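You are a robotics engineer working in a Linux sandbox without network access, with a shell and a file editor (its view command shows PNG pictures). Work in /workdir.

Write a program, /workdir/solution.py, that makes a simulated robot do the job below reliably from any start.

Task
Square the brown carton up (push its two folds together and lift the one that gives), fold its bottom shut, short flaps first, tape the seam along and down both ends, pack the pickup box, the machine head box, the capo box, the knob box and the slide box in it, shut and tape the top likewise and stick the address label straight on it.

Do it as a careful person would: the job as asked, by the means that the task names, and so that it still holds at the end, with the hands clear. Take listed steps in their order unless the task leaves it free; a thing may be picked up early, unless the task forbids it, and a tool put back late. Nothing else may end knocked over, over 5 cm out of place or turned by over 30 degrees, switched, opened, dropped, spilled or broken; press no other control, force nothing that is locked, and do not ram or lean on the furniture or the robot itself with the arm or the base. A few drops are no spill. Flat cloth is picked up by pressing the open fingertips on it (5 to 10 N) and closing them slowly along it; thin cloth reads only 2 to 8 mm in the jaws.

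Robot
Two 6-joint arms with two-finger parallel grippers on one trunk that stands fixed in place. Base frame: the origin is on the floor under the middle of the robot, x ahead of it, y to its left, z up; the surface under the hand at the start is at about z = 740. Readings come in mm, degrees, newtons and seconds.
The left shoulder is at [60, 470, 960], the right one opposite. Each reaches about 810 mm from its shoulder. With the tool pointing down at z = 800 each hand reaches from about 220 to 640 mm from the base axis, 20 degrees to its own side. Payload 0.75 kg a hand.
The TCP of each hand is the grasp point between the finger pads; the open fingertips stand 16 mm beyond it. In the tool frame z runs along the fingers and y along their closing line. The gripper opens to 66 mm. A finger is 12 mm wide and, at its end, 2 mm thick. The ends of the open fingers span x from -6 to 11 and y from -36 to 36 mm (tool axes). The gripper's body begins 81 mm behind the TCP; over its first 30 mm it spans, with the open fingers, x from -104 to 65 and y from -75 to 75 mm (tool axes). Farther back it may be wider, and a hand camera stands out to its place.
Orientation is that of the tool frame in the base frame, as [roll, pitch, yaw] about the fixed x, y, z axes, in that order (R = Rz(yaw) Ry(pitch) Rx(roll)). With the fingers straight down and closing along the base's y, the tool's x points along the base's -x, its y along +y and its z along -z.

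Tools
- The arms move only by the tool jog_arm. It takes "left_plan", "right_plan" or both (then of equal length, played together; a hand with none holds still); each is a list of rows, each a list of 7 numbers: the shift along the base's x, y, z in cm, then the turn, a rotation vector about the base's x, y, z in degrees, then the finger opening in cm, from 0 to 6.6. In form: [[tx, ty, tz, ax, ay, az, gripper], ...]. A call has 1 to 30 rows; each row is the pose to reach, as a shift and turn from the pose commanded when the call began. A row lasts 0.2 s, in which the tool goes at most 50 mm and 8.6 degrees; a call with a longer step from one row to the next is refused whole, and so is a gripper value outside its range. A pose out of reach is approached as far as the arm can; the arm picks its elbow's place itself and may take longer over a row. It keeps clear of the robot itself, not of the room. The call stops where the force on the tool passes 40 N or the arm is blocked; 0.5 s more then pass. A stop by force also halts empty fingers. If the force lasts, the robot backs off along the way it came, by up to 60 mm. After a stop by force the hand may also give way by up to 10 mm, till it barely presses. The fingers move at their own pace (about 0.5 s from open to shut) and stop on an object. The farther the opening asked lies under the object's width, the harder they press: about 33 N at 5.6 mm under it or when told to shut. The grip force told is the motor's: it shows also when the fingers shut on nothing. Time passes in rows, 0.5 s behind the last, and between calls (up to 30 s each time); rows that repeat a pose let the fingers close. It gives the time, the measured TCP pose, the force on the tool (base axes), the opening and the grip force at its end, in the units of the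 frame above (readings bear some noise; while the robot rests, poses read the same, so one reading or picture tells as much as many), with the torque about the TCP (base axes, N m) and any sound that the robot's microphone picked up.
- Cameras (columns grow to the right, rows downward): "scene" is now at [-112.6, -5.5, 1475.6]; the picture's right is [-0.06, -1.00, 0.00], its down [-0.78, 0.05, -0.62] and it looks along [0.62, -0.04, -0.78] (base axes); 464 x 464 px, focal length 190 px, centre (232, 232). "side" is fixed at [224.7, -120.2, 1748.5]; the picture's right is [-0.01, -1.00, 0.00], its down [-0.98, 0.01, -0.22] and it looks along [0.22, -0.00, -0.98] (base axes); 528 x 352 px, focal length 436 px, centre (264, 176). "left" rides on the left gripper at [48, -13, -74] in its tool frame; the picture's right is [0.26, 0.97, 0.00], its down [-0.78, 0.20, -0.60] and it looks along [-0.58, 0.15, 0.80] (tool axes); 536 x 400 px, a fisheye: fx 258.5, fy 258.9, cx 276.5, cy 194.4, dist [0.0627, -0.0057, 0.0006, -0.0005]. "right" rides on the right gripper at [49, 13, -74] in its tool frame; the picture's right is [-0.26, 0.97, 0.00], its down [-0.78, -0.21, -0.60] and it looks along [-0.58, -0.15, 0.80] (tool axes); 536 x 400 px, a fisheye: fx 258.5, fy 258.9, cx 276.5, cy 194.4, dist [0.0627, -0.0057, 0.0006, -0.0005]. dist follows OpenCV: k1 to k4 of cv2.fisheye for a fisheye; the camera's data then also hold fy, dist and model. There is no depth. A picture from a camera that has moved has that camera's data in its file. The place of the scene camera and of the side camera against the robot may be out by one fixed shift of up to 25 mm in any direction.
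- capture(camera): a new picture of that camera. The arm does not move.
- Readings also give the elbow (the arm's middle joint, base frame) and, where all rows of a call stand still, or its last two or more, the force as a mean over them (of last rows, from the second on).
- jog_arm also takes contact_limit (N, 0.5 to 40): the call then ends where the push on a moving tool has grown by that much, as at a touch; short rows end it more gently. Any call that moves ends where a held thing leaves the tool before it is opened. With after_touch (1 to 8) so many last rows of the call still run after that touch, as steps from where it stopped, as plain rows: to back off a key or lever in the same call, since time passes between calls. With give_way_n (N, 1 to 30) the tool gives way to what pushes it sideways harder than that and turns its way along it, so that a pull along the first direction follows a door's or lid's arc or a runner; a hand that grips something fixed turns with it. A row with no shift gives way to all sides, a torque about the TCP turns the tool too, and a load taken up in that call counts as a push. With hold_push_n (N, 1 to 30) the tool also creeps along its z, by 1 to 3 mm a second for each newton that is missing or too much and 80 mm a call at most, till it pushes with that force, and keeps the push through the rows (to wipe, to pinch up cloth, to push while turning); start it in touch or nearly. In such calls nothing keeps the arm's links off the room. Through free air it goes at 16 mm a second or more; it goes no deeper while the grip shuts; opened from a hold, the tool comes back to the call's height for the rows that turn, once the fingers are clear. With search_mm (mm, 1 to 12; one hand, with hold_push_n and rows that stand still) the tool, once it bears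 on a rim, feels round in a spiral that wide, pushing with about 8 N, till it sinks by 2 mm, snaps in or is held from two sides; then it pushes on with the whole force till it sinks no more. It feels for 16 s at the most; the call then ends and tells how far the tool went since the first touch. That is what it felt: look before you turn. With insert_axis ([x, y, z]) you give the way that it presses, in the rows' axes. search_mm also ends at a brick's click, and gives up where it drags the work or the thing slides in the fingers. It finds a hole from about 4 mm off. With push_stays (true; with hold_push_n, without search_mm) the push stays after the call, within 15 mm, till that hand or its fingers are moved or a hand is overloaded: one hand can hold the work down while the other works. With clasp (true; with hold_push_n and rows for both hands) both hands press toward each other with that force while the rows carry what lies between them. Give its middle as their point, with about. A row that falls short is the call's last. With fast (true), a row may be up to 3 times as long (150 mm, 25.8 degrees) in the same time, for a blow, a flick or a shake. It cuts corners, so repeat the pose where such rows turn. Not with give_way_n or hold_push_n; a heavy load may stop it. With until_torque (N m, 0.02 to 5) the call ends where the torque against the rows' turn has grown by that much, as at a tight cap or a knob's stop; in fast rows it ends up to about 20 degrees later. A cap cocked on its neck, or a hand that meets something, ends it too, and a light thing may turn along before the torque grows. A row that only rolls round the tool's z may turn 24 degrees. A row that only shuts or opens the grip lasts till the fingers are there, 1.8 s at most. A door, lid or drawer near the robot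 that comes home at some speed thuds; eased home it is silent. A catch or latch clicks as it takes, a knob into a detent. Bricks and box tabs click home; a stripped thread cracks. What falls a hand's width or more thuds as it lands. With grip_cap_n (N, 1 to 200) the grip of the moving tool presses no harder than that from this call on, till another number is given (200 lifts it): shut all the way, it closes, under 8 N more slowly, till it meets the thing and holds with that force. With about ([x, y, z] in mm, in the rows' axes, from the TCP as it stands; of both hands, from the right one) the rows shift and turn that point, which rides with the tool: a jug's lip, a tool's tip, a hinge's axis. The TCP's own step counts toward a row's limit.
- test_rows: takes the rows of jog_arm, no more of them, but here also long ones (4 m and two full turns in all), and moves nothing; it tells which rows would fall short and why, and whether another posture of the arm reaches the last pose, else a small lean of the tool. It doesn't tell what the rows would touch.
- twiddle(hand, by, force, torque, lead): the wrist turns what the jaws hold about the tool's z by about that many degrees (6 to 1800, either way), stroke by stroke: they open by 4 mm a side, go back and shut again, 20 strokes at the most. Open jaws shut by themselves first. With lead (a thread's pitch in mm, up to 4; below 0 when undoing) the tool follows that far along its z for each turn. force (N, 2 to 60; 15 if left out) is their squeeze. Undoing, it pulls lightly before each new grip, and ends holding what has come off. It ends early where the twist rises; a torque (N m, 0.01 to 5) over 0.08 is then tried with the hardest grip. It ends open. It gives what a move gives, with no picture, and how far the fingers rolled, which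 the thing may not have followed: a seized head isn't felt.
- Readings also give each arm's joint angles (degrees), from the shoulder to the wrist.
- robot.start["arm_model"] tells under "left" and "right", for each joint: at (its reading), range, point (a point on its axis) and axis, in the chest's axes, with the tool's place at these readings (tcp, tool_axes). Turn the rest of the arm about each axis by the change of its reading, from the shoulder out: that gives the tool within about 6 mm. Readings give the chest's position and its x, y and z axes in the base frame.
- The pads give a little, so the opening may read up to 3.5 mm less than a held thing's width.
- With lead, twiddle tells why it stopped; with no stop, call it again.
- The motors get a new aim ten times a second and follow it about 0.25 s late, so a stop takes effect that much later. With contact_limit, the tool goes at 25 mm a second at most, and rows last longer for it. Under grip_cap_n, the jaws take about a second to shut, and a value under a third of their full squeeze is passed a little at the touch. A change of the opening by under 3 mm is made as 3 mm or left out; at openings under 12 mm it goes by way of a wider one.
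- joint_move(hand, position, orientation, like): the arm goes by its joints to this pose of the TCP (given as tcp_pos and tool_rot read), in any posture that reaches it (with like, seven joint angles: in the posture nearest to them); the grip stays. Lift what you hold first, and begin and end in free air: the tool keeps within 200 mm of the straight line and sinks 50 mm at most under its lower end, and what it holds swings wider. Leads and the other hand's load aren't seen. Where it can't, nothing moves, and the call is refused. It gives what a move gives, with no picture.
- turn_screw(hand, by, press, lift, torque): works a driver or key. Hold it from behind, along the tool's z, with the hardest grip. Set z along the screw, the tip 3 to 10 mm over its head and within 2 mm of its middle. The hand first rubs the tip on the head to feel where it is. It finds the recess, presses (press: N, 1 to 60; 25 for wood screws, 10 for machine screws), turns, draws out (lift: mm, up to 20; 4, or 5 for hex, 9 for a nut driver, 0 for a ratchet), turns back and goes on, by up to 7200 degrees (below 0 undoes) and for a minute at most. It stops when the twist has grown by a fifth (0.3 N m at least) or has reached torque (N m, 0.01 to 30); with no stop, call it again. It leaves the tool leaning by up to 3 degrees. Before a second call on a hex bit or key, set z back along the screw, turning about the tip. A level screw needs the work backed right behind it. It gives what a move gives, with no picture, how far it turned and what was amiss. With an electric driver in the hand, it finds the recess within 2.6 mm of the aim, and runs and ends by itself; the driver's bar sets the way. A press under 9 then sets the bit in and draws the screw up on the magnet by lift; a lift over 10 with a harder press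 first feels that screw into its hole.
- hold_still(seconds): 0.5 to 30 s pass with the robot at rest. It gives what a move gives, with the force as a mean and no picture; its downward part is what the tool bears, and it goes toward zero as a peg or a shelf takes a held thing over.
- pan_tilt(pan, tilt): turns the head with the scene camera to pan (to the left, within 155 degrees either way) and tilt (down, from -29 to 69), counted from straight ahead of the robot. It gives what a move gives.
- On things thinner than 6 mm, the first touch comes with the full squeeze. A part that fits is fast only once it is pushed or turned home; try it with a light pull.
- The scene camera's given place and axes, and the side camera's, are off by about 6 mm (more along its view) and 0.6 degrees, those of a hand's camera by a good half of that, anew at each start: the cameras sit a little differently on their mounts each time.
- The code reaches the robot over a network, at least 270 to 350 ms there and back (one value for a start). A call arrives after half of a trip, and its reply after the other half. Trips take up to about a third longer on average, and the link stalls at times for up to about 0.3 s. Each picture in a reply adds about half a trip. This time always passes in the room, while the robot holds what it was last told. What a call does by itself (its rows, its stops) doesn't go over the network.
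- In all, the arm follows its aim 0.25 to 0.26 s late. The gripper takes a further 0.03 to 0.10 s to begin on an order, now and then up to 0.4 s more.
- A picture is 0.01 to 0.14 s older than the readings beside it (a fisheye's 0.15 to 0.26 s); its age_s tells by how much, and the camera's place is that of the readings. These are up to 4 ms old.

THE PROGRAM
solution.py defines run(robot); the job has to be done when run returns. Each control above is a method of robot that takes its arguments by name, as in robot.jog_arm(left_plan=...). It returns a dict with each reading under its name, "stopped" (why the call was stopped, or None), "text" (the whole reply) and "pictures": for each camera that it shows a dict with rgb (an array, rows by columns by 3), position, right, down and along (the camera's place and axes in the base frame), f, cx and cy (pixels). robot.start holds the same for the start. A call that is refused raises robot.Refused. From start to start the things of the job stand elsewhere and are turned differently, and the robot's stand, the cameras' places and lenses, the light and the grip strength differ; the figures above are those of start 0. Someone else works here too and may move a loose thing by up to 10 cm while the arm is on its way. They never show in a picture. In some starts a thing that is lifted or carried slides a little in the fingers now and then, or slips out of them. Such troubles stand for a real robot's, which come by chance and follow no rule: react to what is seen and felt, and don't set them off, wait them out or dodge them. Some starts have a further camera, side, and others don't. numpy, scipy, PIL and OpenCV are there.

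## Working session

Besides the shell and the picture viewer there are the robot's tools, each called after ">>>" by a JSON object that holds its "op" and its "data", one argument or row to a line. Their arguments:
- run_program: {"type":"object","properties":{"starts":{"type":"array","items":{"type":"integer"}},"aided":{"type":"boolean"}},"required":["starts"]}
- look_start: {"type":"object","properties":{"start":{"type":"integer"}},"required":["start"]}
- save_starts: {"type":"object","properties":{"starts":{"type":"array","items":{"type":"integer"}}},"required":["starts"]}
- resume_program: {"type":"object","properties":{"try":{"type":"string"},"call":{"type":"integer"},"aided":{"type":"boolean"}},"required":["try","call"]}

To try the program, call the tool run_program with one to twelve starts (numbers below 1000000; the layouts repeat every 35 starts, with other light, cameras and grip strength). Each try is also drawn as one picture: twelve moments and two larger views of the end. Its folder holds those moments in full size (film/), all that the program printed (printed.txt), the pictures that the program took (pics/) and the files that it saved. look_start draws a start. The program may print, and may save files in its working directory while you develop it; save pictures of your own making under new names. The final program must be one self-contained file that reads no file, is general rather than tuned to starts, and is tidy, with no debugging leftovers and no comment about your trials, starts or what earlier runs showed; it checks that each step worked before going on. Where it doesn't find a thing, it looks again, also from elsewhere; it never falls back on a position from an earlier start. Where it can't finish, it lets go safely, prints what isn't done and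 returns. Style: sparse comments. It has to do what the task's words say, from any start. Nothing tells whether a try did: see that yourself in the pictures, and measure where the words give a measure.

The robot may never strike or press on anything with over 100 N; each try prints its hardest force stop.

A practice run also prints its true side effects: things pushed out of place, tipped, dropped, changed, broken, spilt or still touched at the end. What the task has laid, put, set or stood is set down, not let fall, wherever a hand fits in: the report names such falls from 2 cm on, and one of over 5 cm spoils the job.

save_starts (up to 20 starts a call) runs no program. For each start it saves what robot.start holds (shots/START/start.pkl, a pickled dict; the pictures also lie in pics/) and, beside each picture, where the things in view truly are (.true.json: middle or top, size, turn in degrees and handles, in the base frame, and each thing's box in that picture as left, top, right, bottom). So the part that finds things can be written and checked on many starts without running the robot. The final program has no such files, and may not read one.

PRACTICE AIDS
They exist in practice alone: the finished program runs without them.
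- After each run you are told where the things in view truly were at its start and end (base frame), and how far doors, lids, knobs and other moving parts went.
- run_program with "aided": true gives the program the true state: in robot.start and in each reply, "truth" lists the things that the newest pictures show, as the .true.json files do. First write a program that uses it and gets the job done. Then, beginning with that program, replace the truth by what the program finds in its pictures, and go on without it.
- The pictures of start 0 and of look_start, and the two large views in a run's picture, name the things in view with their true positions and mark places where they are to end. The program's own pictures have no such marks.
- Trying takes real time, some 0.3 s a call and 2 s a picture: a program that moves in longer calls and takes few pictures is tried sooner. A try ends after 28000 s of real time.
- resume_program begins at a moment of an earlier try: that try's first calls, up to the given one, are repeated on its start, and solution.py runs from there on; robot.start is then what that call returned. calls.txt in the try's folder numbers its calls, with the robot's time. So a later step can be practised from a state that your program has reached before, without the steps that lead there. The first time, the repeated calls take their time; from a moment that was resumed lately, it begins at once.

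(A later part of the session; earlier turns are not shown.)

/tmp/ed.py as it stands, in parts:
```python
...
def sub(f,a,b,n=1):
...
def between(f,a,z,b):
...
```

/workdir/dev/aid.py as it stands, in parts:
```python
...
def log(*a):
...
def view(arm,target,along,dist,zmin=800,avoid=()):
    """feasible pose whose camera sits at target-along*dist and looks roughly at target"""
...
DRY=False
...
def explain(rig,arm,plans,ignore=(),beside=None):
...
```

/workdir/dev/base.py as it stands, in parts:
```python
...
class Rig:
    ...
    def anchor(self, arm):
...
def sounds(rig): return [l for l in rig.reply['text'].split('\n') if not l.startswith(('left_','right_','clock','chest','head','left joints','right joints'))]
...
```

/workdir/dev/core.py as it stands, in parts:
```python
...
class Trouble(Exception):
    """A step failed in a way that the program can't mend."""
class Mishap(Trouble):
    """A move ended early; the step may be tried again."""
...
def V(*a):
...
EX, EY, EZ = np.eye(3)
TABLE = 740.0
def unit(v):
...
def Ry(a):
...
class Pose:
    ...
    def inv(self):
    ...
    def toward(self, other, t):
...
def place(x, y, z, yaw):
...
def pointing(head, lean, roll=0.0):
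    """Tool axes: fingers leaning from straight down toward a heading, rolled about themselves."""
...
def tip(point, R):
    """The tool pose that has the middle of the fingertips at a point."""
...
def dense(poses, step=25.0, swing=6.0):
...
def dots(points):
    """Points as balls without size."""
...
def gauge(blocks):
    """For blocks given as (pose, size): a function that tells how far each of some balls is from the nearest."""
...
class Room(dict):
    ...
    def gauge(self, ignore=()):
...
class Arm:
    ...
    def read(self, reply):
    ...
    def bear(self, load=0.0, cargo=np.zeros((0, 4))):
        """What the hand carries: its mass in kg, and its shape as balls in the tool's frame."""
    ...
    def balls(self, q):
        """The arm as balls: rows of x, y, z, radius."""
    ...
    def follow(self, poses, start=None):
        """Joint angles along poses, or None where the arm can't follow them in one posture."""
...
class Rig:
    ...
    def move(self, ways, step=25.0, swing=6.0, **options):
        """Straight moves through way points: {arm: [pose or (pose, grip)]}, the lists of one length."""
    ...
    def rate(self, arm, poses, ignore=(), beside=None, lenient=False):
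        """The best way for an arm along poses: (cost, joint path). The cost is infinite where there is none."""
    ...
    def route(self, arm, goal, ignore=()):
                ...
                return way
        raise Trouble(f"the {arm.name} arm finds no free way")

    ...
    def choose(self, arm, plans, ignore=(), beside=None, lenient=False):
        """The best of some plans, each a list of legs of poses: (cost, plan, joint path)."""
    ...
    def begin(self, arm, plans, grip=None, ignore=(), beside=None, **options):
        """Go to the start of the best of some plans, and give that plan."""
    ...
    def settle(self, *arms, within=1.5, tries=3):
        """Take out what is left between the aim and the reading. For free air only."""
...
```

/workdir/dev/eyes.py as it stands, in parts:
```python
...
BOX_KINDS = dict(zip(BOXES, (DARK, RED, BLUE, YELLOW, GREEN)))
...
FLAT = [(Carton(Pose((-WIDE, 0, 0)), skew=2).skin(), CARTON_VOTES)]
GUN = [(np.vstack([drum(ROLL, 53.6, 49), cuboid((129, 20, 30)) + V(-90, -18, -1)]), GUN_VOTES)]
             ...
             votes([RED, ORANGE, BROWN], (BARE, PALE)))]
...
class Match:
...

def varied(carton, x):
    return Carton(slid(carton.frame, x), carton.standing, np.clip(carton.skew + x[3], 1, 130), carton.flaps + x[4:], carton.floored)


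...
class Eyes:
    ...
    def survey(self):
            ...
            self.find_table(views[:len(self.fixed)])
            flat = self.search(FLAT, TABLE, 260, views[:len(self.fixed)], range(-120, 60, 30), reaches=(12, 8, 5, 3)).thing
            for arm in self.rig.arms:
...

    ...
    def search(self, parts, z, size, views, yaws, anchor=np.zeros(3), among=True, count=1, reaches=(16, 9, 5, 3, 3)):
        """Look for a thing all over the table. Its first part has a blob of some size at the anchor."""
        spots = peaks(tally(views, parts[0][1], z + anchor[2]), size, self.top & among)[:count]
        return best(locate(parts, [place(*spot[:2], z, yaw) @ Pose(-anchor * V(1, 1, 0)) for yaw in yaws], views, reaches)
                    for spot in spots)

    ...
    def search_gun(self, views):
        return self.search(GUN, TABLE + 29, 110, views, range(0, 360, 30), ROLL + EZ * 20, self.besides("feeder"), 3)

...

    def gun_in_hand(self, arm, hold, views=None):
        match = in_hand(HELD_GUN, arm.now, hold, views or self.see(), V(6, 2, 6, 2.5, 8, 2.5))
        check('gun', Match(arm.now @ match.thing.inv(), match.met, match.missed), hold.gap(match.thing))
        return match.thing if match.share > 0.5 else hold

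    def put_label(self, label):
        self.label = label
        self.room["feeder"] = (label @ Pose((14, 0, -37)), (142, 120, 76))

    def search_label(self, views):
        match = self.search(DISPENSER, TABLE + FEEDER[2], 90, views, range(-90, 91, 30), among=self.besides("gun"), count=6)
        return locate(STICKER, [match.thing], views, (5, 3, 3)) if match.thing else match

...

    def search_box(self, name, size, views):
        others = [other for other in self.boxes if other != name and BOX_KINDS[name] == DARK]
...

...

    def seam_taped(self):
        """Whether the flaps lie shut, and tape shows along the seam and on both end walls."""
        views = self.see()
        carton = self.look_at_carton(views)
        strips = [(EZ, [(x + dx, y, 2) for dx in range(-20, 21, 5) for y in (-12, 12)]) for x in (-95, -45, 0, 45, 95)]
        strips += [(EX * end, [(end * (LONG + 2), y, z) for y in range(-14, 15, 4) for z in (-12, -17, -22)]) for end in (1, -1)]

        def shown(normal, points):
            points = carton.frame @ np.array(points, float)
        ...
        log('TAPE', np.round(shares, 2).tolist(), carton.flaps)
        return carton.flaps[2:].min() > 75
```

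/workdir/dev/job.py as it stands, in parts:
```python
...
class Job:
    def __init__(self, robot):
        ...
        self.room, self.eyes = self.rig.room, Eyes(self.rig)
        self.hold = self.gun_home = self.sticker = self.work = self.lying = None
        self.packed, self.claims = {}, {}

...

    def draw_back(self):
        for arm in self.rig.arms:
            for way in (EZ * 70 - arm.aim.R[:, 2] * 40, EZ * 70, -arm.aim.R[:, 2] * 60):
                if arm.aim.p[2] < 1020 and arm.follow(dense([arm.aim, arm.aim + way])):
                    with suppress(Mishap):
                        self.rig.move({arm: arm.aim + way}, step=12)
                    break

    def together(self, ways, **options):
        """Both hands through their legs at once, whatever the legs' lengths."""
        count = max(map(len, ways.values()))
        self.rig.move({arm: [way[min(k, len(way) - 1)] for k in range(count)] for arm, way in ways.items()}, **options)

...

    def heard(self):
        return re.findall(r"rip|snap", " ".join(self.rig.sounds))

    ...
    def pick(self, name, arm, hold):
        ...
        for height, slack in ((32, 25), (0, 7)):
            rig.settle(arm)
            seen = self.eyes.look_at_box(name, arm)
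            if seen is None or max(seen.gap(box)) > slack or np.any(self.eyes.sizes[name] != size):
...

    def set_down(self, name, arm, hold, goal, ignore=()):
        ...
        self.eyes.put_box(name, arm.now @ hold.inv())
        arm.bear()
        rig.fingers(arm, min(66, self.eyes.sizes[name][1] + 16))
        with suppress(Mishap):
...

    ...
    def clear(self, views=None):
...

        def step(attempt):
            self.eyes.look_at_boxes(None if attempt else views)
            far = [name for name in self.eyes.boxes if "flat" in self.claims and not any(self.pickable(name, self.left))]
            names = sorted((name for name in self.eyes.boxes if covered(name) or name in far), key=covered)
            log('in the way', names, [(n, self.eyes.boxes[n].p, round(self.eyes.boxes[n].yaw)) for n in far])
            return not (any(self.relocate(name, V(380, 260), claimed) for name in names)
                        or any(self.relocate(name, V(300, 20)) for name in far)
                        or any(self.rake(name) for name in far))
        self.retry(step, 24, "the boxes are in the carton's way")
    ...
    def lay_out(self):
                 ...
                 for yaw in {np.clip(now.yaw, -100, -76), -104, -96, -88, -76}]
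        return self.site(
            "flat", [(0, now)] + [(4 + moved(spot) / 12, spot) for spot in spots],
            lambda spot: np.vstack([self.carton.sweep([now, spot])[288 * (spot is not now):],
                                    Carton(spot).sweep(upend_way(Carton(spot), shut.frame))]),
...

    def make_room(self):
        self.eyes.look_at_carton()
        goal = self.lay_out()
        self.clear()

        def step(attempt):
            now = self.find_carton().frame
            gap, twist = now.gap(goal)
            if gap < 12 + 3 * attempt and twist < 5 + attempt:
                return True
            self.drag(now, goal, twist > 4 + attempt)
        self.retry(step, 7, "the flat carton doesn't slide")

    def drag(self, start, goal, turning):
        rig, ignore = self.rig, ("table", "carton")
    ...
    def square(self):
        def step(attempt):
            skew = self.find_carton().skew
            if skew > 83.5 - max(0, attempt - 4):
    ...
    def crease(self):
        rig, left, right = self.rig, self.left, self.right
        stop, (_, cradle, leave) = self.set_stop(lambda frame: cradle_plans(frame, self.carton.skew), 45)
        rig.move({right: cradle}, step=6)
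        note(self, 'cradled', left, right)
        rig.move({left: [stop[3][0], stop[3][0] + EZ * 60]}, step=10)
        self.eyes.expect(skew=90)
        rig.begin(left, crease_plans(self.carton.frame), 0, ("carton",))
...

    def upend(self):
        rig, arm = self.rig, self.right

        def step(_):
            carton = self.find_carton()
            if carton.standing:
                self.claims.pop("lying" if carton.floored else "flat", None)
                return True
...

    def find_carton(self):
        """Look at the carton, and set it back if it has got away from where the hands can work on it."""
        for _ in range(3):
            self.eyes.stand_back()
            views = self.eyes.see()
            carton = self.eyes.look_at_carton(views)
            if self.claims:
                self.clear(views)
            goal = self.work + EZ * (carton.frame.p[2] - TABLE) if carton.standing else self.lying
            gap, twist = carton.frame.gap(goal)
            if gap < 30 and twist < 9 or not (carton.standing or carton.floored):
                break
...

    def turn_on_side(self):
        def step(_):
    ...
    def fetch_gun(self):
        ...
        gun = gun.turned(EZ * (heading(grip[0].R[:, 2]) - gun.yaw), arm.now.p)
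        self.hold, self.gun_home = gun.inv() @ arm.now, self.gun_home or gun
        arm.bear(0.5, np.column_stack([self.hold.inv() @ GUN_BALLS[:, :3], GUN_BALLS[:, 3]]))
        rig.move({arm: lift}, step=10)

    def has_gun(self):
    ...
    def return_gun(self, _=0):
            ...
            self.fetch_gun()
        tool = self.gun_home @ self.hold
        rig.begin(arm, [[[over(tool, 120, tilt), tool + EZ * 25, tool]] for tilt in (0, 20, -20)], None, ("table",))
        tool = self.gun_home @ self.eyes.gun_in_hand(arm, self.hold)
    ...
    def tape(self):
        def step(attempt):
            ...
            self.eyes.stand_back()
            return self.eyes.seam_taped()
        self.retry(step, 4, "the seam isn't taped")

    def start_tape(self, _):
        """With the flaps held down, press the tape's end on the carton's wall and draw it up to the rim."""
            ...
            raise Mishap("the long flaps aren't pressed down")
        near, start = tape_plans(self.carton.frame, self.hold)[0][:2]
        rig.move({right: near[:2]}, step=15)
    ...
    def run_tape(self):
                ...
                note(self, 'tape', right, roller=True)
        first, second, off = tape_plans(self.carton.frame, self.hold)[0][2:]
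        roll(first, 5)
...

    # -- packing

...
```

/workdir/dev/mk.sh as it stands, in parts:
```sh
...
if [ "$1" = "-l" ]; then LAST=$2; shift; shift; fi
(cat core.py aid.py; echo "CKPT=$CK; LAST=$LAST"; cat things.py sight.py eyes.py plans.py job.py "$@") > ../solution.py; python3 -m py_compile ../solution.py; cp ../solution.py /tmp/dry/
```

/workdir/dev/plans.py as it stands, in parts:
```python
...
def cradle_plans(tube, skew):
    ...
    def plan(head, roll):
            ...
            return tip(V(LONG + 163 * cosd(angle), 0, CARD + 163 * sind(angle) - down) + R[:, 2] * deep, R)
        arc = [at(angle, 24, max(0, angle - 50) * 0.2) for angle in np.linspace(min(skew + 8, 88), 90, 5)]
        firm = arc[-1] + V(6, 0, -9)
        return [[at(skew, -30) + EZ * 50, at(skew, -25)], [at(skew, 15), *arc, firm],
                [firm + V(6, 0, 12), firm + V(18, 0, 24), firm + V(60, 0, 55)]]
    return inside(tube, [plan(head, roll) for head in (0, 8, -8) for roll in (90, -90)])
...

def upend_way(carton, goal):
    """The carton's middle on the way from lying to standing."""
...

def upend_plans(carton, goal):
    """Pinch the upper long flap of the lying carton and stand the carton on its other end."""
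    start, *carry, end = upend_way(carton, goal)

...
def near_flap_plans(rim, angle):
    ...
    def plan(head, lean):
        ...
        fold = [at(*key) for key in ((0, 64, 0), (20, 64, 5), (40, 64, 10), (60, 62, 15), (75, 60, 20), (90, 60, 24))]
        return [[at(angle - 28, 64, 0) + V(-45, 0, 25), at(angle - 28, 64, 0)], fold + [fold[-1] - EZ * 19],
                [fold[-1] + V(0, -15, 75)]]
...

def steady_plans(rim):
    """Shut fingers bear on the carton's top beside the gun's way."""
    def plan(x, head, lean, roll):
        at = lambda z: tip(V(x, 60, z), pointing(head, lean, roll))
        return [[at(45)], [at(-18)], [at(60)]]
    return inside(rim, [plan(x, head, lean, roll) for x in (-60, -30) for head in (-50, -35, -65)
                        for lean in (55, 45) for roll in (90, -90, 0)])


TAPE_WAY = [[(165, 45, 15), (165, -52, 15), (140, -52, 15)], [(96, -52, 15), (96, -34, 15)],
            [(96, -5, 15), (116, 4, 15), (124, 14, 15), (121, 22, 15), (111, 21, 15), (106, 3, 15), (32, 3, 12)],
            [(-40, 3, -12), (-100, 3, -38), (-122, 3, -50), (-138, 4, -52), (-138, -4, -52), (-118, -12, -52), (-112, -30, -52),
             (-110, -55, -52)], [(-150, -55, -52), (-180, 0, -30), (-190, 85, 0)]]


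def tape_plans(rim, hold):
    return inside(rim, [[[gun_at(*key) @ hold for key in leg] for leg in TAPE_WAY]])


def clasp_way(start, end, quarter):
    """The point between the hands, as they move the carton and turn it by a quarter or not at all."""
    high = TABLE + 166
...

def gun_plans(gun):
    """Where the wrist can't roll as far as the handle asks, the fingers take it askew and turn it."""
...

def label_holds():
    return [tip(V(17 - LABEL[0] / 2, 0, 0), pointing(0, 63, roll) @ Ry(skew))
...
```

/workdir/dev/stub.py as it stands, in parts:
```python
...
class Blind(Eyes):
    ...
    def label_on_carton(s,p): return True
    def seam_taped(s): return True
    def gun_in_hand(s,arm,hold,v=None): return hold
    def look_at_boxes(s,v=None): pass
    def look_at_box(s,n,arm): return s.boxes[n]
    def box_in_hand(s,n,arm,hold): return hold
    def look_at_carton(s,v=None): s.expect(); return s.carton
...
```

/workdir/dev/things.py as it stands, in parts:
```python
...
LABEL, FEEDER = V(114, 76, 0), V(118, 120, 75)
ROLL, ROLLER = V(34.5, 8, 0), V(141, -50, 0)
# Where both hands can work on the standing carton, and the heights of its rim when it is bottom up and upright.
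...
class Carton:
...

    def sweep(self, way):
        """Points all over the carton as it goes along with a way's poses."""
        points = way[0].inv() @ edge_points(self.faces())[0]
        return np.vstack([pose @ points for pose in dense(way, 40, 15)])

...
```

View /workdir/v/a.png

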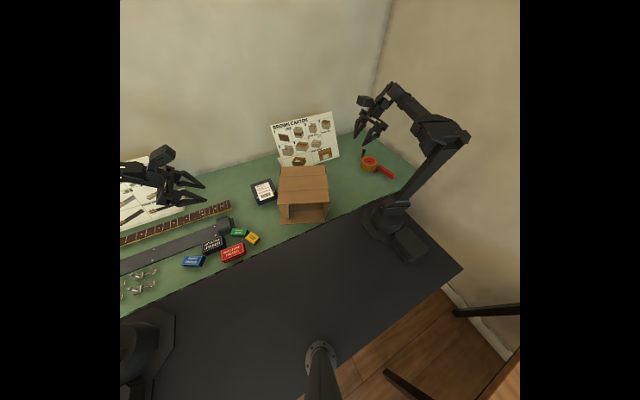

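```bash
cd /workdir/dev; cat /tmp/ed.py; grep -h "see gun" ../runs/075*/log.txt | cut -c1-140
cat > /tmp/e.py <<'E'
exec(open('/tmp/ed.py').read())
# ---- plans
between('plans.py','def upend_way(','def upend_plans(','''def upend_way(carton, goal, swerve=np.zeros(3)):
    """The carton's middle on the way from lying to standing."""
    start, end = (rim @ Pose((0, 0, -HIGH / 2)) for rim in (carton.rim, goal))
    level = lambda pose: Pose(V(*pose.p[:2], TABLE + (128 if carton.floored else 175)) + swerve, pose.R)
    return [start, start + EZ * 25, *(level(start.toward(end, t)) for t in (0.25, 0.5, 0.75)), end + EZ * 24, end + EZ * 10, end]


''')
sub('plans.py','def upend_plans(carton, goal):','def upend_plans(carton, goal, swerve=np.zeros(3)):')
sub('plans.py','start, *carry, end = upend_way(carton, goal)','start, *carry, end = upend_way(carton, goal, swerve)')
sub('plans.py','fold + [fold[-1] - EZ * 19]','fold + [fold[-1] - EZ * 17]')
sub('plans.py','''arc = [at(angle, 24, max(0, angle - 50) * 0.2) for''','''arc = [at(angle, 24, max(0, angle - 50) * 0.15) for''')
sub('plans.py','''        firm = arc[-1] + V(6, 0, -9)
        return [[at(skew, -30) + EZ * 50, at(skew, -25)], [at(skew, 15), *arc, firm],
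                [firm + V(6, 0, 12), firm + V(18, 0, 24), firm + V(60, 0, 55)]]''','''        return [[at(skew, -30) + EZ * 50, at(skew, -25)], [at(skew, 15), *arc], [arc[-1] + V(6, 0, -12)],
                [arc[-1] + V(x, 0, z) for x, z in ((12, 1), (24, 13), (66, 44))]]''')
between('plans.py','def steady_plans(','def clasp_way(','''def steady_plans(rim):
    """Fingertips bear on the carton's top beside the gun's way."""
    def plan(x, head, lean, roll):
        at = lambda z: tip(V(x, 60, z), pointing(head, lean, roll))
        return [[at(45)], [at(-10)], [at(-26)], [at(60)]]
    return inside(rim, [plan(x, head, lean, roll) for roll in (0, 180, 90, -90) for x in (-60, -30)
                        for head in (-50, -35, -65) for lean in (50, 42)])


def tape_plans(rim, hold):
    """The roller goes up the right end wall, along the seam and down the left one, the gun tilted as far as may be."""
    def plan(tilt):
        legs = [[(165, 45, 15), (165, -52, 15), (140, -52, 15)], [(96, -52, 15), (96, -34, 15)],
                [(96, -5, 15), (116, 4, 15), (124, 14, 15), (121, 22, 15), (111, 21, 15), (106, 3, 15), (32, 3, 12)],
                [(-40, 3, -12), (-100, 3, -38), (-122, 3, tilt + 7), (-132, 3, tilt), (-122, 0, tilt)],
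                [(-112, -4, tilt), (-110, -18, tilt), (-107, -38, tilt)], [(-150, -40, tilt + 5), (-180, 0, -30), (-190, 85, 0)]]
        return [[gun_at(*key) @ hold for key in leg] for leg in legs]
    return inside(rim, [plan(tilt) for tilt in (-67, -63, -58, -52)])


''')
sub('things.py','''    def sweep(self, way):
        """Points all over the carton as it goes along with a way's poses."""
        points = way[0].inv() @ edge_points(self.faces())[0]
        return np.vstack([pose @ points for pose in dense(way, 40, 15)])''','''    def sweep(self, way, skip=0):
        """Points all over the carton as it goes along with a way's poses."""
        points = way[0].inv() @ edge_points(self.faces())[0]
        return np.vstack([pose @ points for pose in dense(way, 40, 15)[skip:]])''')
sub('core.py','raise Trouble(f"the {arm.name} arm finds no free way")','raise Mishap(f"the {arm.name} arm finds no free way")')
# ---- eyes
sub('eyes.py','''def varied(carton, x):''','''def printed(box, size, views):
    """Whether a box's top shows white print on black, as no shadow does."""
    top = box @ (np.array([list(product(np.linspace(-0.4, 0.4, 20), np.linspace(-0.4, 0.4, 10), [0.5]))]) * size)
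    shares = (np.bincount(sample(view.kind + 1, view.project(top))[0], minlength=11)[1:] / 200 for view in views)
    return any(share[PALE] > 0.08 and share[DARK:].sum() > 0.3 and share[PALE:].sum() > 0.85 for share in shares)


def varied(carton, x):''')
sub('eyes.py','''        """Look for a thing all over the table. Its first part has a blob of some size at the anchor."""
        spots = peaks(tally(views, parts[0][1], z + anchor[2]), size, self.top & among)[:count]
        return best(locate(parts, [place(*spot[:2], z, yaw) @ Pose(-anchor * V(1, 1, 0)) for yaw in yaws], views, reaches)
                    for spot in spots)''','''        """Matches of a thing all over the table. Its first part has a blob of some size at the anchor."""
        spots = peaks(tally(views, parts[0][1], z + anchor[2]), size, self.top & among)[:count]
        return [locate(parts, [place(*spot[:2], z, yaw) @ Pose(-anchor * V(1, 1, 0)) for yaw in yaws], views, reaches) for spot in spots]''')
sub('eyes.py','''flat = self.search(FLAT, TABLE, 260, views[:len(self.fixed)], range(-120, 60, 30), reaches=(12, 8, 5, 3)).thing''',
 '''flat = best(self.search(FLAT, TABLE, 260, views[:len(self.fixed)], range(-120, 60, 30), reaches=(12, 8, 5, 3))).thing''')
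sub('eyes.py','''return self.search(GUN, TABLE + 29, 110, views, range(0, 360, 30), ROLL + EZ * 20, self.besides("feeder"), 3)''',
 '''return best(self.search(GUN, TABLE + 29, 110, views, range(0, 360, 30), ROLL + EZ * 20, self.besides("feeder"), 3))''')
sub('eyes.py','''match = self.search(DISPENSER, TABLE + FEEDER[2], 90, views, range(-90, 91, 30), among=self.besides("gun"), count=6)''',
 '''match = best(self.search(DISPENSER, TABLE + FEEDER[2], 90, views, range(-90, 91, 30), among=self.besides("gun"), count=6))''')
between('eyes.py','    def gun_in_hand(','    def put_label(','''    def gun_in_hand(self, arm, hold, views=None):
        views = views or self.see()
        slipped = lambda angle: in_hand(HELD_GUN, arm.now, hold @ Pose(R=Ry(angle)), views, V(6, 2, 6, 2.5, 8, 2.5))
        match = slipped(0)
        if match.share < 0.6:
            match = best([match, *map(slipped, (-20, 20, -40, 40, -60, 60))])
        check('gun', Match(arm.now @ match.thing.inv(), match.met, match.missed), hold.gap(match.thing))
        return match.thing if match.share > 0.5 else hold

''')
between('eyes.py','    def search_box(','    def box_in_hand(','''    def search_box(self, name, size, views, among=True):
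        dark = BOX_KINDS[name] == DARK
        among = among & self.besides("feeder", "gun", *(other for other in self.boxes if dark and other != name))
        matches = self.search(box_looks(name, size), TABLE + size[2] / 2, BOXES[name][0], views, range(0, 180, 30),
                              EZ * size[2] / 4, among, 20 if dark else 3)
        return best(match for match in matches if not dark or printed(match.thing, size, views) or match.share > 0.9)

    def find_box(self, name, views, reach=0):
        """Whether a box is where it was, or else within some reach of that place on any of its sides."""
        size, last = self.sizes[name], self.boxes[name]
        match = locate(box_looks(name, size), [last], views)
        doubtful = match.missed > 0.4 * match.met + 3
        for order in ([0, 1, 2], [0, 2, 1], [1, 2, 0]) if doubtful and reach else ():
            other = self.search_box(name, BOXES[name][order], views, np.linalg.norm((GRID - last.p)[..., :2], axis=2) < reach)
            if other.share > 0.6 and other.score > max(4, 1.15 * match.score):
                match, size = other, BOXES[name][order]
        check(name, match, size)
        if doubtful and not reach:
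            return False
        if match.share > 0.55 and match.met > 4:
            self.sizes[name] = size
            self.put_box(name, match.thing)
        return match.share > 0.55 or match.missed < 3

    def look_at_boxes(self, views=None):
        views = views or self.see()
        for name in [name for name in reversed(BOXES) if name in self.boxes and not self.find_box(name, views)]:
            views = self.hunt(name)
            if not any(self.find_box(name, views, reach) for reach in (160, np.inf)):
                raise self.lost(name)

    def hunt(self, name):
        """Pictures from both sides of the place where a box was."""
        target, views = self.boxes[name].p, []
        self.stand_back()
        for arm in self.rig.arms:
            eyes = [target + unit(arm.shoulder - target) * V(far, far, 0) + self.aside + EZ * 330 for far in (100, 180, 260, 340)]
            with suppress(Mishap):
                self.aim(arm, target, eyes)
                views += self.see(arm.name)
            self.stand_back(arm)
        return views + self.see()

    def look_at_box(self, name, arm):
        return self.boxes[name] if self.find_box(name, self.see(*self.fixed, arm.name), 160) else None

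''')
between('eyes.py','    def seam_taped(','        def shown(','''    def seam_taped(self):
        """Whether the flaps lie shut with tape along the seam, and whether tape shows on both end walls."""
        views = self.see()
        carton = self.look_at_carton(views)
        strips = [(EZ, [(x + dx, y, 2) for dx in range(-20, 21, 5) for y in (-12, 12)]) for x in (-95, -45, 0, 45, 95)]
        strips += [(EX * end, [(end * (LONG + 2), y, z) for y in range(-14, 15, 4) for z in (-15, -20, -25)]) for end in (1, -1)]

''')
sub('eyes.py','return carton.flaps[2:].min() > 75','return carton.flaps[2:].min() > 75 and min(shares[:5]) > 0.3, min(shares[5:]) > 0.4')
sub('aid.py','def seam_taped(s): return True','def seam_taped(s): return True,True')
# ---- job
sub('job.py','self.hold = self.gun_home = self.sticker = self.work = self.lying = None','self.hold = self.first_hold = self.gun_home = self.sticker = self.work = self.lying = self.flat = None')
between('job.py','    def draw_back(','    def together(','''    def draw_back(self):
        for arm in self.rig.arms:
            back, up = -arm.aim.R[:, 2] * 35, EZ * 65
            for shifts in ((back, back + up), (back + up,), (up,), (back,)):
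                way = [arm.aim + shift for shift in shifts]
                if arm.aim.p[2] < 1020 and arm.follow(dense([arm.aim, *way])):
                    with suppress(Mishap):
                        self.rig.move({arm: way}, step=12)
                    break

''')
sub('job.py','''    def heard(self):''','''    def bear_on(self, arm, deepest, push):
        """Go on toward a pose in steps, till the hand bears down with some force."""
        for pose in dense([arm.aim, deepest], 4)[1:]:
            if arm.force[2] < push:
                self.rig.move({arm: pose})

    def heard(self):''')
sub('job.py','''        return self.site(
            "flat",''','''        self.flat = self.site(
            "flat",''')
sub('job.py','self.carton.sweep([now, spot])[288 * (spot is not now):],','self.carton.sweep([now, spot], spot is not now),')
between('job.py','    def make_room(','    def drag(','''    def make_room(self):
        self.eyes.look_at_carton()
        self.lay_out()
        self.clear()

        def step(attempt):
            now = self.find_carton().frame
            gap, twist = now.gap(self.flat)
            if gap < 12 + 3 * attempt and twist < 5 + attempt:
                return True
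            self.drag(now, self.flat, twist > 4 + attempt)
        self.retry(step, 7, "the flat carton doesn't slide")

''')
sub('job.py','skew = self.find_carton().skew','skew = self.find_carton(attempt == 4).skew')
sub('job.py','''stop, (_, cradle, leave) = self.set_stop''','''stop, (_, cradle, (firm,), leave) = self.set_stop''')
sub('job.py','''        rig.move({right: cradle}, step=6)
''','''        rig.move({right: cradle}, step=6)
        note(self, 'arc', left, right)
        self.bear_on(right, firm, 19)
''')
between('job.py','        def step(_):\n            carton = self.find_carton()\n            if carton.standing:\n                self.claims.pop','            rig.settle(arm)\n            rig.move({arm: pinch}','''        def step(attempt):
            carton = self.find_carton(attempt > 1)
            if carton.standing:
                self.claims.pop("lying" if carton.floored else "flat", None)
                return True
            goal = self.work + EZ * (UPRIGHT if carton.floored else BOTTOM_UP)
            back, (pinch,), carry, (down,), leave = rig.begin(arm, self.swings(carton, goal), 34, ("carton",))
''')
sub('job.py','''    def upend(self):''','''    def swings(self, carton, goal):
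        """Plans to stand the carton up that keep it clear of what stands near."""
        gaps = self.room.gauge(("table", "stand", "carton"))

        def cost(swerve):
            gap = gaps(dots(carton.sweep(upend_way(carton, goal, swerve), 2))).min()
            return np.linalg.norm(swerve) / 6 + 2 * max(0, 20 - gap)
        for swerve in sorted(map(np.array, product((0, -30), (0, -35, -70, 35), (0, 20))), key=cost):
            plans = upend_plans(carton, goal, swerve)
            if self.rig.choose(self.right, plans, ("carton",), lenient=True)[0] < 40:
                log('swerve', swerve, round(cost(swerve)))
                return plans
        return upend_plans(carton, goal)

    def upend(self):''')
between('job.py','    def find_carton(','    def turn_on_side(','''    def find_carton(self, even_tube=False):
        """Look at the carton, and set it back if it has got away from where the hands can work on it."""
        for _ in range(3):
            self.eyes.stand_back()
            views = self.eyes.see()
            carton = self.eyes.look_at_carton(views)
            if self.claims:
                self.clear(views)
            tube = not (carton.standing or carton.floored)
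            goal = self.work + EZ * (carton.frame.p[2] - TABLE) if carton.standing else self.flat if tube else self.lying
            gap, twist = carton.frame.gap(goal)
            if gap < 30 and twist < 9 or tube and not even_tube:
                break
            if carton.skew < 65 and tube:
                self.drag(carton.frame, goal, twist > 5)
            else:
                middle = EZ * (-45 if carton.standing else WIDE)
                self.clasp(carton.frame + middle, goal + middle)
                self.eyes.expect(frame=goal)
        return carton

''')
sub('job.py','''        self.hold, self.gun_home = gun.inv() @ arm.now, self.gun_home or gun
        arm.bear(0.5, np.column_stack([self.hold.inv() @ GUN_BALLS[:, :3], GUN_BALLS[:, 3]]))
        rig.move({arm: lift}, step=10)
''','''        self.first_hold, self.gun_home = gun.inv() @ arm.now, self.gun_home or gun
        self.carry_gun(self.first_hold)
        rig.move({arm: lift}, step=10)

    def carry_gun(self, hold):
        """Take note of how the gun lies in the hand. False where it has turned far from how it was gripped."""
        self.hold = hold
        self.right.bear(0.5, np.column_stack([hold.inv() @ GUN_BALLS[:, :3], GUN_BALLS[:, 3]]))
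        return hold.gap(self.first_hold)[1] < 16
''')
between('job.py','        tool = self.gun_home @ self.hold\n','        rig.settle(arm)\n        rig.move({arm: tool - EZ * 3}','''        # A gun that hangs askew turns back in the fingers as the table takes it.
        tool = self.gun_home @ self.first_hold
        high = 120 + 2.5 * self.hold.gap(self.first_hold)[1]
        rig.begin(arm, [[[over(tool, z, tilt), tool + EZ * 25, tool]] for z in (high, 120) for tilt in (0, 20, -20)], None, ("table",))
        if self.carry_gun(self.eyes.gun_in_hand(arm, self.hold)):
            tool = self.gun_home @ self.hold
        rig.move({arm: tool + EZ * 25}, step=10)
''')
sub('job.py','''            return self.eyes.seam_taped()
        self.retry(step, 4, "the seam isn't taped")''','''            along, down_ends = self.eyes.seam_taped()
            if along and not down_ends and attempt >= 2:
                print("not made sure: the tape down the ends")
            return along and (down_ends or attempt >= 2)
        self.retry(step, 5, "the seam isn't taped")

    def tape_way(self):
        plans = tape_plans(self.carton.frame, self.hold)
        for k, plan in enumerate(plans):
            if self.rig.rate(self.right, sum(plan, []), ("carton",), lenient=True)[0] < 60:
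                log('tape way', k, round(self.rig.rate(self.right, sum(plan, []), ("carton",), lenient=True)[0]))
                return plan
        return plans[-1]''')
between('job.py','        for _ in range(3):\n            rig.begin(right, tape_plans','        eyes.look_at_carton(views)\n        near, press','''        for _ in range(3):
            rig.begin(right, [self.tape_way()], None, ("carton",))
            views, hold = eyes.see(), self.hold
            if not self.carry_gun(eyes.gun_in_hand(right, hold, views)):
                self.return_gun()
                raise Mishap("the tape gun has turned in the fingers")
            if max(hold.gap(self.hold)) < 4:
                break
''')
sub('job.py','near, start = tape_plans(self.carton.frame, self.hold)[0][:2]','near, start = self.tape_way()[:2]')
between('job.py','        first, second, off = tape_plans','    # -- packing','''        first, *rest = self.tape_way()[2:]
        roll(first, 5)
        try:
            rig.move({left: left.aim + EZ * 70}, step=8)
            ahead = np.vstack([right.balls(q) for q in (right.follow(dense(sum(rest, [right.aim]))) or [right.q])[::3]])
            rig.begin(left, steady_plans(self.carton.frame), 22, ("carton",), ahead)
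            self.eyes.look_at_carton()
            _, touch, (firm,), _ = rig.begin(left, steady_plans(self.carton.frame), 22, ("carton",), ahead)
            rig.move({left: touch}, step=6)
            self.bear_on(left, firm, 12)
            note(self, 'steady', left)
        except Mishap as mishap:
            print("going on with the carton not held:", mishap)
            self.eyes.stand_back(left)
        second, wall, off = self.tape_way()[3:]
        roll(second, 5)
        for harder in (0, 7, 14):
            down = [pose + self.carton.frame.R[:, 0] * harder for pose in wall]
            roll(down[1::-1] if harder else down[:1], 5)
            rig.sounds.clear()
            roll(down[1:], 5)
            if "rip" in self.heard() or DRY:
                break
        roll(off, 8)
        rig.move({left: left.aim + EZ * 78}, step=10)
        self.eyes.stand_back(left)

''')
E
python3 /tmp/e.py && ./mk.sh stub.py && ./da.sh 22 3 26 13; grep -hE "tape way|begin run_tape|swerve" /tmp/dry/{22,3,26,13}/log.txt | cut -c1-120
```

```text
import sys
def sub(f,a,b,n=1):
    s=open('/workdir/dev/'+f).read()
    if s.count(a)<1: print('MISSING',f,a[:60]); return
    if s.count(a)>n: print('MANY',f,s.count(a),a[:60]); return
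    open('/workdir/dev/'+f,'w').write(s.replace(a,b))
def between(f,a,z,b):
    s=open('/workdir/dev/'+f).read(); i=s.index(a); j=s.index(z,i+len(a)) if z else len(s)
    open('/workdir/dev/'+f,'w').write(s[:i]+b+s[j:])
  see gun #415 64/1 [ 503.  -613.4  769. ] -8 err[-3.   1.6  0. ] 0.6 
  see gun #420 124/7 [ 501.7 -613.9  769. ] -8 err[-4.3  1.1  0. ] 0.8 
  see gun #427 109/13 [ 501.8 -614.1  769. ] -8 err[-4.2  0.9  0. ] 0.7 
  see gun #436 301/55 [ 526.2 -392.3 1086.7] 115 err[-3.8 -2.3 -3.3] -0.9 [2.4 3.1]
  see gun #482 190/25 [ 498.4 -613.6  894.1] -8 err[-3.6  0.4 -0.9] 0.6 [1.7 1.5]
  see gun #359 70/2 [ 531.9 -558.9  769. ] -3 
  see gun #364 106/12 [ 532.7 -559.1  769. ] -3 err[4.7 2.9 0. ] 0.7 
  see gun #368 86/18 [ 532.4 -558.9  769. ] -3 err[4.4 3.1 0. ] 0.9 
  see gun #377 212/47 [ 552.5 -372.7 1084.2] 108 err[ 0.5  2.3 -2.8] 0.5 [4.8 6.3]
  see gun #382 207/64 [ 546.6 -373.4 1086.2] 133 err[-0.4  1.6 -3.8] 2.3 [0.6 0.5]
  see gun #431 144/21 [ 531.3 -562.8  878.1] -4 err[4.3 3.2 0.1] 1.0 [5.1 1.7]
  see gun #883 70/1 [ 531.2 -561.2  769. ] -5 err[4.2 2.8 0. ] 0.6 
  see gun #890 123/13 [ 531.5 -561.3  769. ] -5 err[4.5 2.7 0. ] 0.7 
  see gun #894 103/17 [ 531.7 -561.2  769. ] -5 err[4.7 2.8 0. ] 0.7 
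  see gun #903 209/38 [ 531.6 -379.4 1008.8] 88 err[ 0.6  1.6 -3.2] 0.2 [ 3.5 11.8]
  see gun #908 225/44 [ 522.9 -383.4 1010.1] 130 err[-0.1  1.6 -2.9] 1.8 [0.5 0.2]
  see gun #955 157/19 [ 529.7 -564.8  880.8] -6 err[ 3.7  3.2 -0.2] 0.3 [4.5 0.6]
  see gun #370 30/1 [ 530.7 -681.3  769. ] 26 
  see gun #377 101/1 [ 531.3 -681.3  769. ] 25 err[4.3 0.7 0. ] 0.1 
  see gun #382 102/2 [ 531.2 -681.2  769. ] 25 err[4.2 0.8 0. ] 0.4 
  see gun #392 47/319 [ 566.1 -379.5 1087.2] -157 err[ 38.1  12.5 -13.8] -0.7 [30.8 21.4]
  see gun #413 225/34 [ 520.9 -684.3  907.5] 27 err[2.9 0.7 1.5] 0.7 [ 9.6 40.7]
  see gun #430 54/1 [ 532.7 -682.9  769. ] 25 
  see gun #437 98/2 [ 533.5 -682.7  769. ] 24 err[4.5 1.3 0. ] 0.5 
  see gun #441 101/2 [ 533.2 -682.4  769. ] 25 err[4.2 1.6 0. ] 0.7 
  see gun #449 202/58 [ 549.  -377.4 1087. ] 127 err[ 4.  -1.4 -3. ] 2.9 [4.6 1.6]
  see gun #454 210/66 [ 544.1 -381.8 1083.4] 131 err[ 4.1 -0.8 -2.6] 1.5 [2.2 0.4]
  see gun #501 207/19 [ 534.  -681.5  882.8] 25 err[4.  1.5 0.8] 0.9 [5.5 3.5]
  see gun #992 32/1 [ 534.8 -686.9  769. ] 25 err[3.8 1.1 0. ] 0.9 
  see gun #998 99/3 [ 535.4 -686.8  769. ] 24 err[4.4 1.2 0. ] 0.1 
  see gun #1003 106/2 [ 534.9 -686.8  769. ] 24 err[3.9 1.2 0. ] 0.3 
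  see gun #1013 224/70 [ 508.7 -390.  1016.4] -162 err[ 2.7 -3.  -2.6] 0.4 [10.9 35.5]
  see gun #1020 217/60 [ 520.5 -375.5 1000.2] 131 err[ 2.5 -1.5 -2.8] 0.1 [2.7 1.3]
  see gun #1061 228/37 [ 536.2 -686.5  899.5] 25 err[3.2 0.5 0.5] 0.3 [3.5 0.7]
MISSING aid.py def seam_taped(s): return True
3 5 s 16 [ 378 -182 ] -52 80 l 24 [ 422 -170 ] -66 40 f 48 [ 370 -250 ] -96 34 TypeError: cannot unpack non-iterable bool object
22 3 s 17 [ 378 -182 ] -52 182 l 16 [ 452 -170 ] -66 167 f 34 [ 370 -160 ] -104 52 TypeError: cannot unpack non-iterable bool object
26 8 s 15 [ 378 -182 ] -52 42 l 35 [ 422 -200 ] -66 28 f 90 [ 350 -250 ] -104 14 TypeError: cannot unpack non-iterable bool object
13 5 s 16 [ 378 -182 ] -52 180 l 10 [ 452 -170 ] -66 133 f 29 [ 410 -130 ] -96 53 TypeError: cannot unpack non-iterable bool object
swerve [0 0 0] 0
tape way 0 2
tape way 0 0
tape way 0 0
begin run_tape left 13.6 [0] 48 [ 48.2  42.5  54.3  46.6  58.3 -70.3]
begin run_tape left 12.3 [0] 48 [ 48.2  42.5  54.3  46.6  58.3 -70.3]
tape way 0 0
swerve [0 0 0] 0
tape way 0 3
tape way 0 0
tape way 0 0
begin run_tape left 13.6 [0] 48 [ 48.2  42.5  54.3  46.6  58.3 -70.3]
begin run_tape left 12.3 [0] 48 [ 48.2  42.5  54.3  46.6  58.3 -70.3]
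tape way 0 0
swerve [ 0  0 20] 3
tape way 0 3
tape way 0 0
tape way 0 0
begin run_tape left 13.6 [0] 48 [ 48.2  42.5  54.3  46.6  58.3 -70.3]
begin run_tape left 12.3 [0] 48 [ 48.2  42.5  54.3  46.6  58.3 -70.3]
tape way 0 0
swerve [0 0 0] 0
tape way 0 2
tape way 0 0
tape way 0 1
begin run_tape left 13.6 [0] 48 [ 48.2  42.5  54.3  46.6  58.3 -70.3]
begin run_tape left 12.3 [0] 48 [ 48.2  42.5  54.3  46.6  58.3 -70.3]
tape way 0 1
```

```bash
cd /workdir/dev; cat > /tmp/e.py <<'E'
exec(open('/tmp/ed.py').read())
sub('stub.py','def seam_taped(s): return True','def seam_taped(s): return True,True') if 'seam_taped' in open('/workdir/dev/stub.py').read() else sub('aid.py','def seam_taped(s): return True','def seam_taped(s): return True,True')
between('plans.py','def gun_plans(','def label_holds(','''def hoist(gun, hold):
    """The gun tips head down as it rises, its head just over the table, so that its weight can't turn it in the fingers."""
    return [gun @ Pose(HANDLE + EZ * (204 * sind(a) + 29 * cosd(a) + z), Ry(a)) @ Pose(-HANDLE) @ hold
            for a, z in ((0, -25), (15, -24), (30, -24), (45, -24), (60, -24), (62, 25))]


def gun_plans(gun):
    """Where the wrist can't roll as far as the handle asks, the fingers take it askew and turn it."""
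    def plan(lean, tilt, skew):
        turned, hold = gun.turned(EZ * skew, gun @ HANDLE), Pose(HANDLE, pointing(0, lean, 180))
        return [[over(turned @ hold, z, tilt) for z in (100, 50)], [turned @ hold + EZ * 2], hoist(turned, hold)]
    return [plan(lean, tilt, skew) for skew in (0, 8, -8) for tilt in (0, 20, -20) for lean in (48, 44, 53, 40)]


''')
sub('things.py','ROLL, ROLLER = V(34.5, 8, 0), V(141, -50, 0)','ROLL, ROLLER, HANDLE = V(34.5, 8, 0), V(141, -50, 0), V(-52, -18.4, 0)')
between('job.py','        # A gun that hangs askew','        arm.bear()\n        self.eyes.put_gun(self.gun_home)','''
        def way():
            # A gun that hangs askew turns back in the fingers as the table takes it.
            last = self.hold if self.carry_gun(self.hold) else self.first_hold
            return [hoist(self.gun_home, last.toward(self.hold, k / 5))[k] for k in range(5, -1, -1)]
        rig.begin(arm, [[way()]], None, ("table",))
        self.hold = self.eyes.gun_in_hand(arm, self.hold)
        high, *down, tool = way()
        rig.move({arm: high}, step=10)
        rig.settle(arm)
        rig.move({arm: down + [tool]}, step=9)
        rig.move({arm: tool - EZ * 7}, step=4)
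        note(self, 'gun down', arm)
''')
sub('job.py','    def start_tape(self, _):','    def start_tape(self, attempt):')
sub('job.py','if not self.carry_gun(eyes.gun_in_hand(right, hold, views)):','if not self.carry_gun(eyes.gun_in_hand(right, hold, views)) and attempt != 2:')
E
python3 /tmp/e.py; grep -n "class Blind" *.py;  ./mk.sh stub.py; cat > /tmp/t.py <<'E'
import pickle,runpy,os,numpy as np
os.chdir('/tmp/dry'); G=runpy.run_path('/tmp/dry/solution.py')['run'].__globals__; globals().update(G)
guns=pickle.load(open('/workdir/dev/guns.pkl','rb'))
class Rb: start=pickle.load(open('/workdir/shots/0/start.pkl','rb'))
rig=Rig(Rb); dice=np.random.default_rng(0)
for n in range(35):
    g=guns[n]; gun=place(*g[0],g[1]); P=gun_plans(gun); out=[]
    for k in range(3):
        rig.right.offset=dice.normal(size=6)*V(.8,.8,.8,2.5,2.5,2.5)*(k>0)
        c,plan,path=rig.choose(rig.right,P,('table',),lenient=True); out.append((round(c) if plan else 'inf',plan and [i for i,p in enumerate(P) if p is plan][0]))
    print(n,np.round(g[0][:2]),round(g[1]),out,path and np.round(path[len(path)//3]), '' if plan else explain(rig,rig.right,P,('table',)))
E
python3 /tmp/t.py
```

```text
stub.py:17:class Blind(Eyes):
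0 [ 465. -669.] -4 [(14, 18), (14, 18), (14, 18)] [-44.  22. 131.  95.  33.  46.] 
1 [ 540. -580.] -3 [('inf', None), ('inf', None), ('inf', None)] None jerk-13 jerk-15 jerk-16 jerk-17 follow9/21 follow8/21 follow7/21 follow3/21 follow2/21 follow1/21
2 [ 420. -468.] 6 [('inf', None), ('inf', None), ('inf', None)] None jerk-20 follow9/21 follow8/21 follow2/21 follow1/21 limits
3 [ 514. -664.] 26 [(2, 0), (2, 0), (3, 0)] [-45.  31. 104.  62.  44.  67.] 
4 [ 491. -607.] 14 [(8, 14), (8, 14), (8, 14)] [-39.  24. 123.  75.  40.  46.] 
5 [ 491. -689.] 11 [(5, 14), (5, 14), (5, 14)] [-49.  31. 112.  72.  44.  56.] 
6 [ 627. -691.] 1 [('inf', None), ('inf', None), ('inf', None)] None follow17/21far follow16/21far follow15/21far follow14/21far follow14/21
7 [ 516. -680.] -14 [(27, 18), (26, 18), (27, 18)] [-35.  23. 124. 106.  21.  46.] 
8 [ 579. -464.] -1 [('inf', None), ('inf', None), ('inf', None)] None follow8/21 follow7/21 follow6/21 follow3/21 follow2/21 follow1/21 limits
9 [ 496. -655.] 0 [(13, 18), (13, 18), (13, 18)] [-42.  24. 125.  86.  36.  51.] 
10 [ 522. -755.] 21 [(4, 14), (4, 14), (4, 14)] [-53.  44.  83.  48.  62.  69.] 
11 [ 527. -546.] 21 [(8, 14), (8, 14), (8, 14)] [-30.  24. 120.  77.  37.  52.] 
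12 [ 465. -519.] -3 [('inf', None), ('inf', None), ('inf', None)] None follow9/21 follow8/21 follow7/21 follow2/21 follow1/21 limits
13 [ 491. -591.] -9 [('inf', None), ('inf', None), ('inf', None)] None jerk-21 jerk-22 follow9/21 follow8/21 follow7/21 follow2/21 follow1/21 limits
14 [ 485. -514.] 32 [(6, 14), (6, 14), (6, 14)] [-31.  23. 125.  74.  46.  49.] 
15 [ 507. -621.] 10 [(9, 14), (9, 14), (9, 14)] [-39.  26. 123.  80.  39.  55.] 
16 [ 424. -674.] -4 [(15, 13), (15, 13), (15, 13)] [-50.  16. 131.  82.  27.  63.] 
17 [ 485. -690.] 11 [(5, 14), (5, 14), (5, 14)] [-49.  29. 113.  70.  46.  56.] 
18 [ 465. -570.] -9 [('inf', None), ('inf', None), ('inf', None)] None follow9/21 follow8/21 follow7/21 follow2/21 follow1/21 limits
19 [ 586. -551.] 6 [(20, 12), (22, 12), (20, 12)] [-22.  27. 114.  73.  19.  77.] 
20 [ 578. -502.] 6 [('inf', None), ('inf', None), ('inf', None)] None jerk-12 jerk-13 jerk-15 follow8/21 follow7/21 follow6/21 follow3/21 follow2/21 follow1/21
21 [ 451. -508.] 11 [(20, 18), (20, 18), (20, 18)] [-28.  15. 145. 112.  30.  29.] 
22 [ 542. -555.] -3 [('inf', None), ('inf', None), ('inf', None)] None jerk-17 jerk-21 follow9/21 follow8/21 follow7/21 follow4/21 follow3/21 follow2/21 follow17/21 follow16/21 follow1/21 limits
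23 [ 454. -550.] -7 [('inf', None), ('inf', None), ('inf', None)] None follow9/21 follow8/21 follow7/21 follow2/21 follow1/21 limits
24 [ 432. -492.] 33 [(7, 14), (7, 14), (7, 14)] [-34.  18. 136.  77.  41.  38.] 
25 [ 440. -594.] 6 [(13, 14), (13, 14), (13, 14)] [-42.  17. 138.  94.  37.  37.] 
26 [ 447. -743.] 12 [(4, 2), (4, 2), (4, 2)] [-58.  29. 112.  67.  45.  60.] 
27 [ 462. -554.] 10 [(15, 18), (15, 18), (15, 18)] [-34.  18. 137.  96.  38.  39.] 
28 [ 489. -588.] 12 [(11, 18), (11, 18), (11, 18)] [-39.  21. 129.  86.  34.  49.] 
29 [ 442. -618.] 9 [(9, 14), (9, 14), (9, 14)] [-47.  20. 134.  83.  41.  46.] 
30 [ 534. -600.] 9 [(11, 18), (11, 18), (11, 18)] [-34.  26. 120.  83.  33.  60.] 
31 [ 438. -669.] 6 [(7, 14), (7, 14), (8, 14)] [-53.  23. 126.  80.  42.  43.] 
32 [ 520. -576.] -6 [('inf', None), ('inf', None), ('inf', None)] None jerk-21 jerk-24 follow9/21 follow8/21 follow7/21 follow3/21 follow2/21 follow1/21 limits
33 [ 480. -444.] 15 [('inf', None), ('inf', None), ('inf', None)] None jerk-13 jerk-14 jerk-17 jerk-18 follow9/21 follow8/21 follow7/21 follow2/21 follow1/21
34 [ 409. -616.] 11 [(11, 15), (11, 15), (11, 15)] [-44.  16. 134.  63.  32.  64.] 
```

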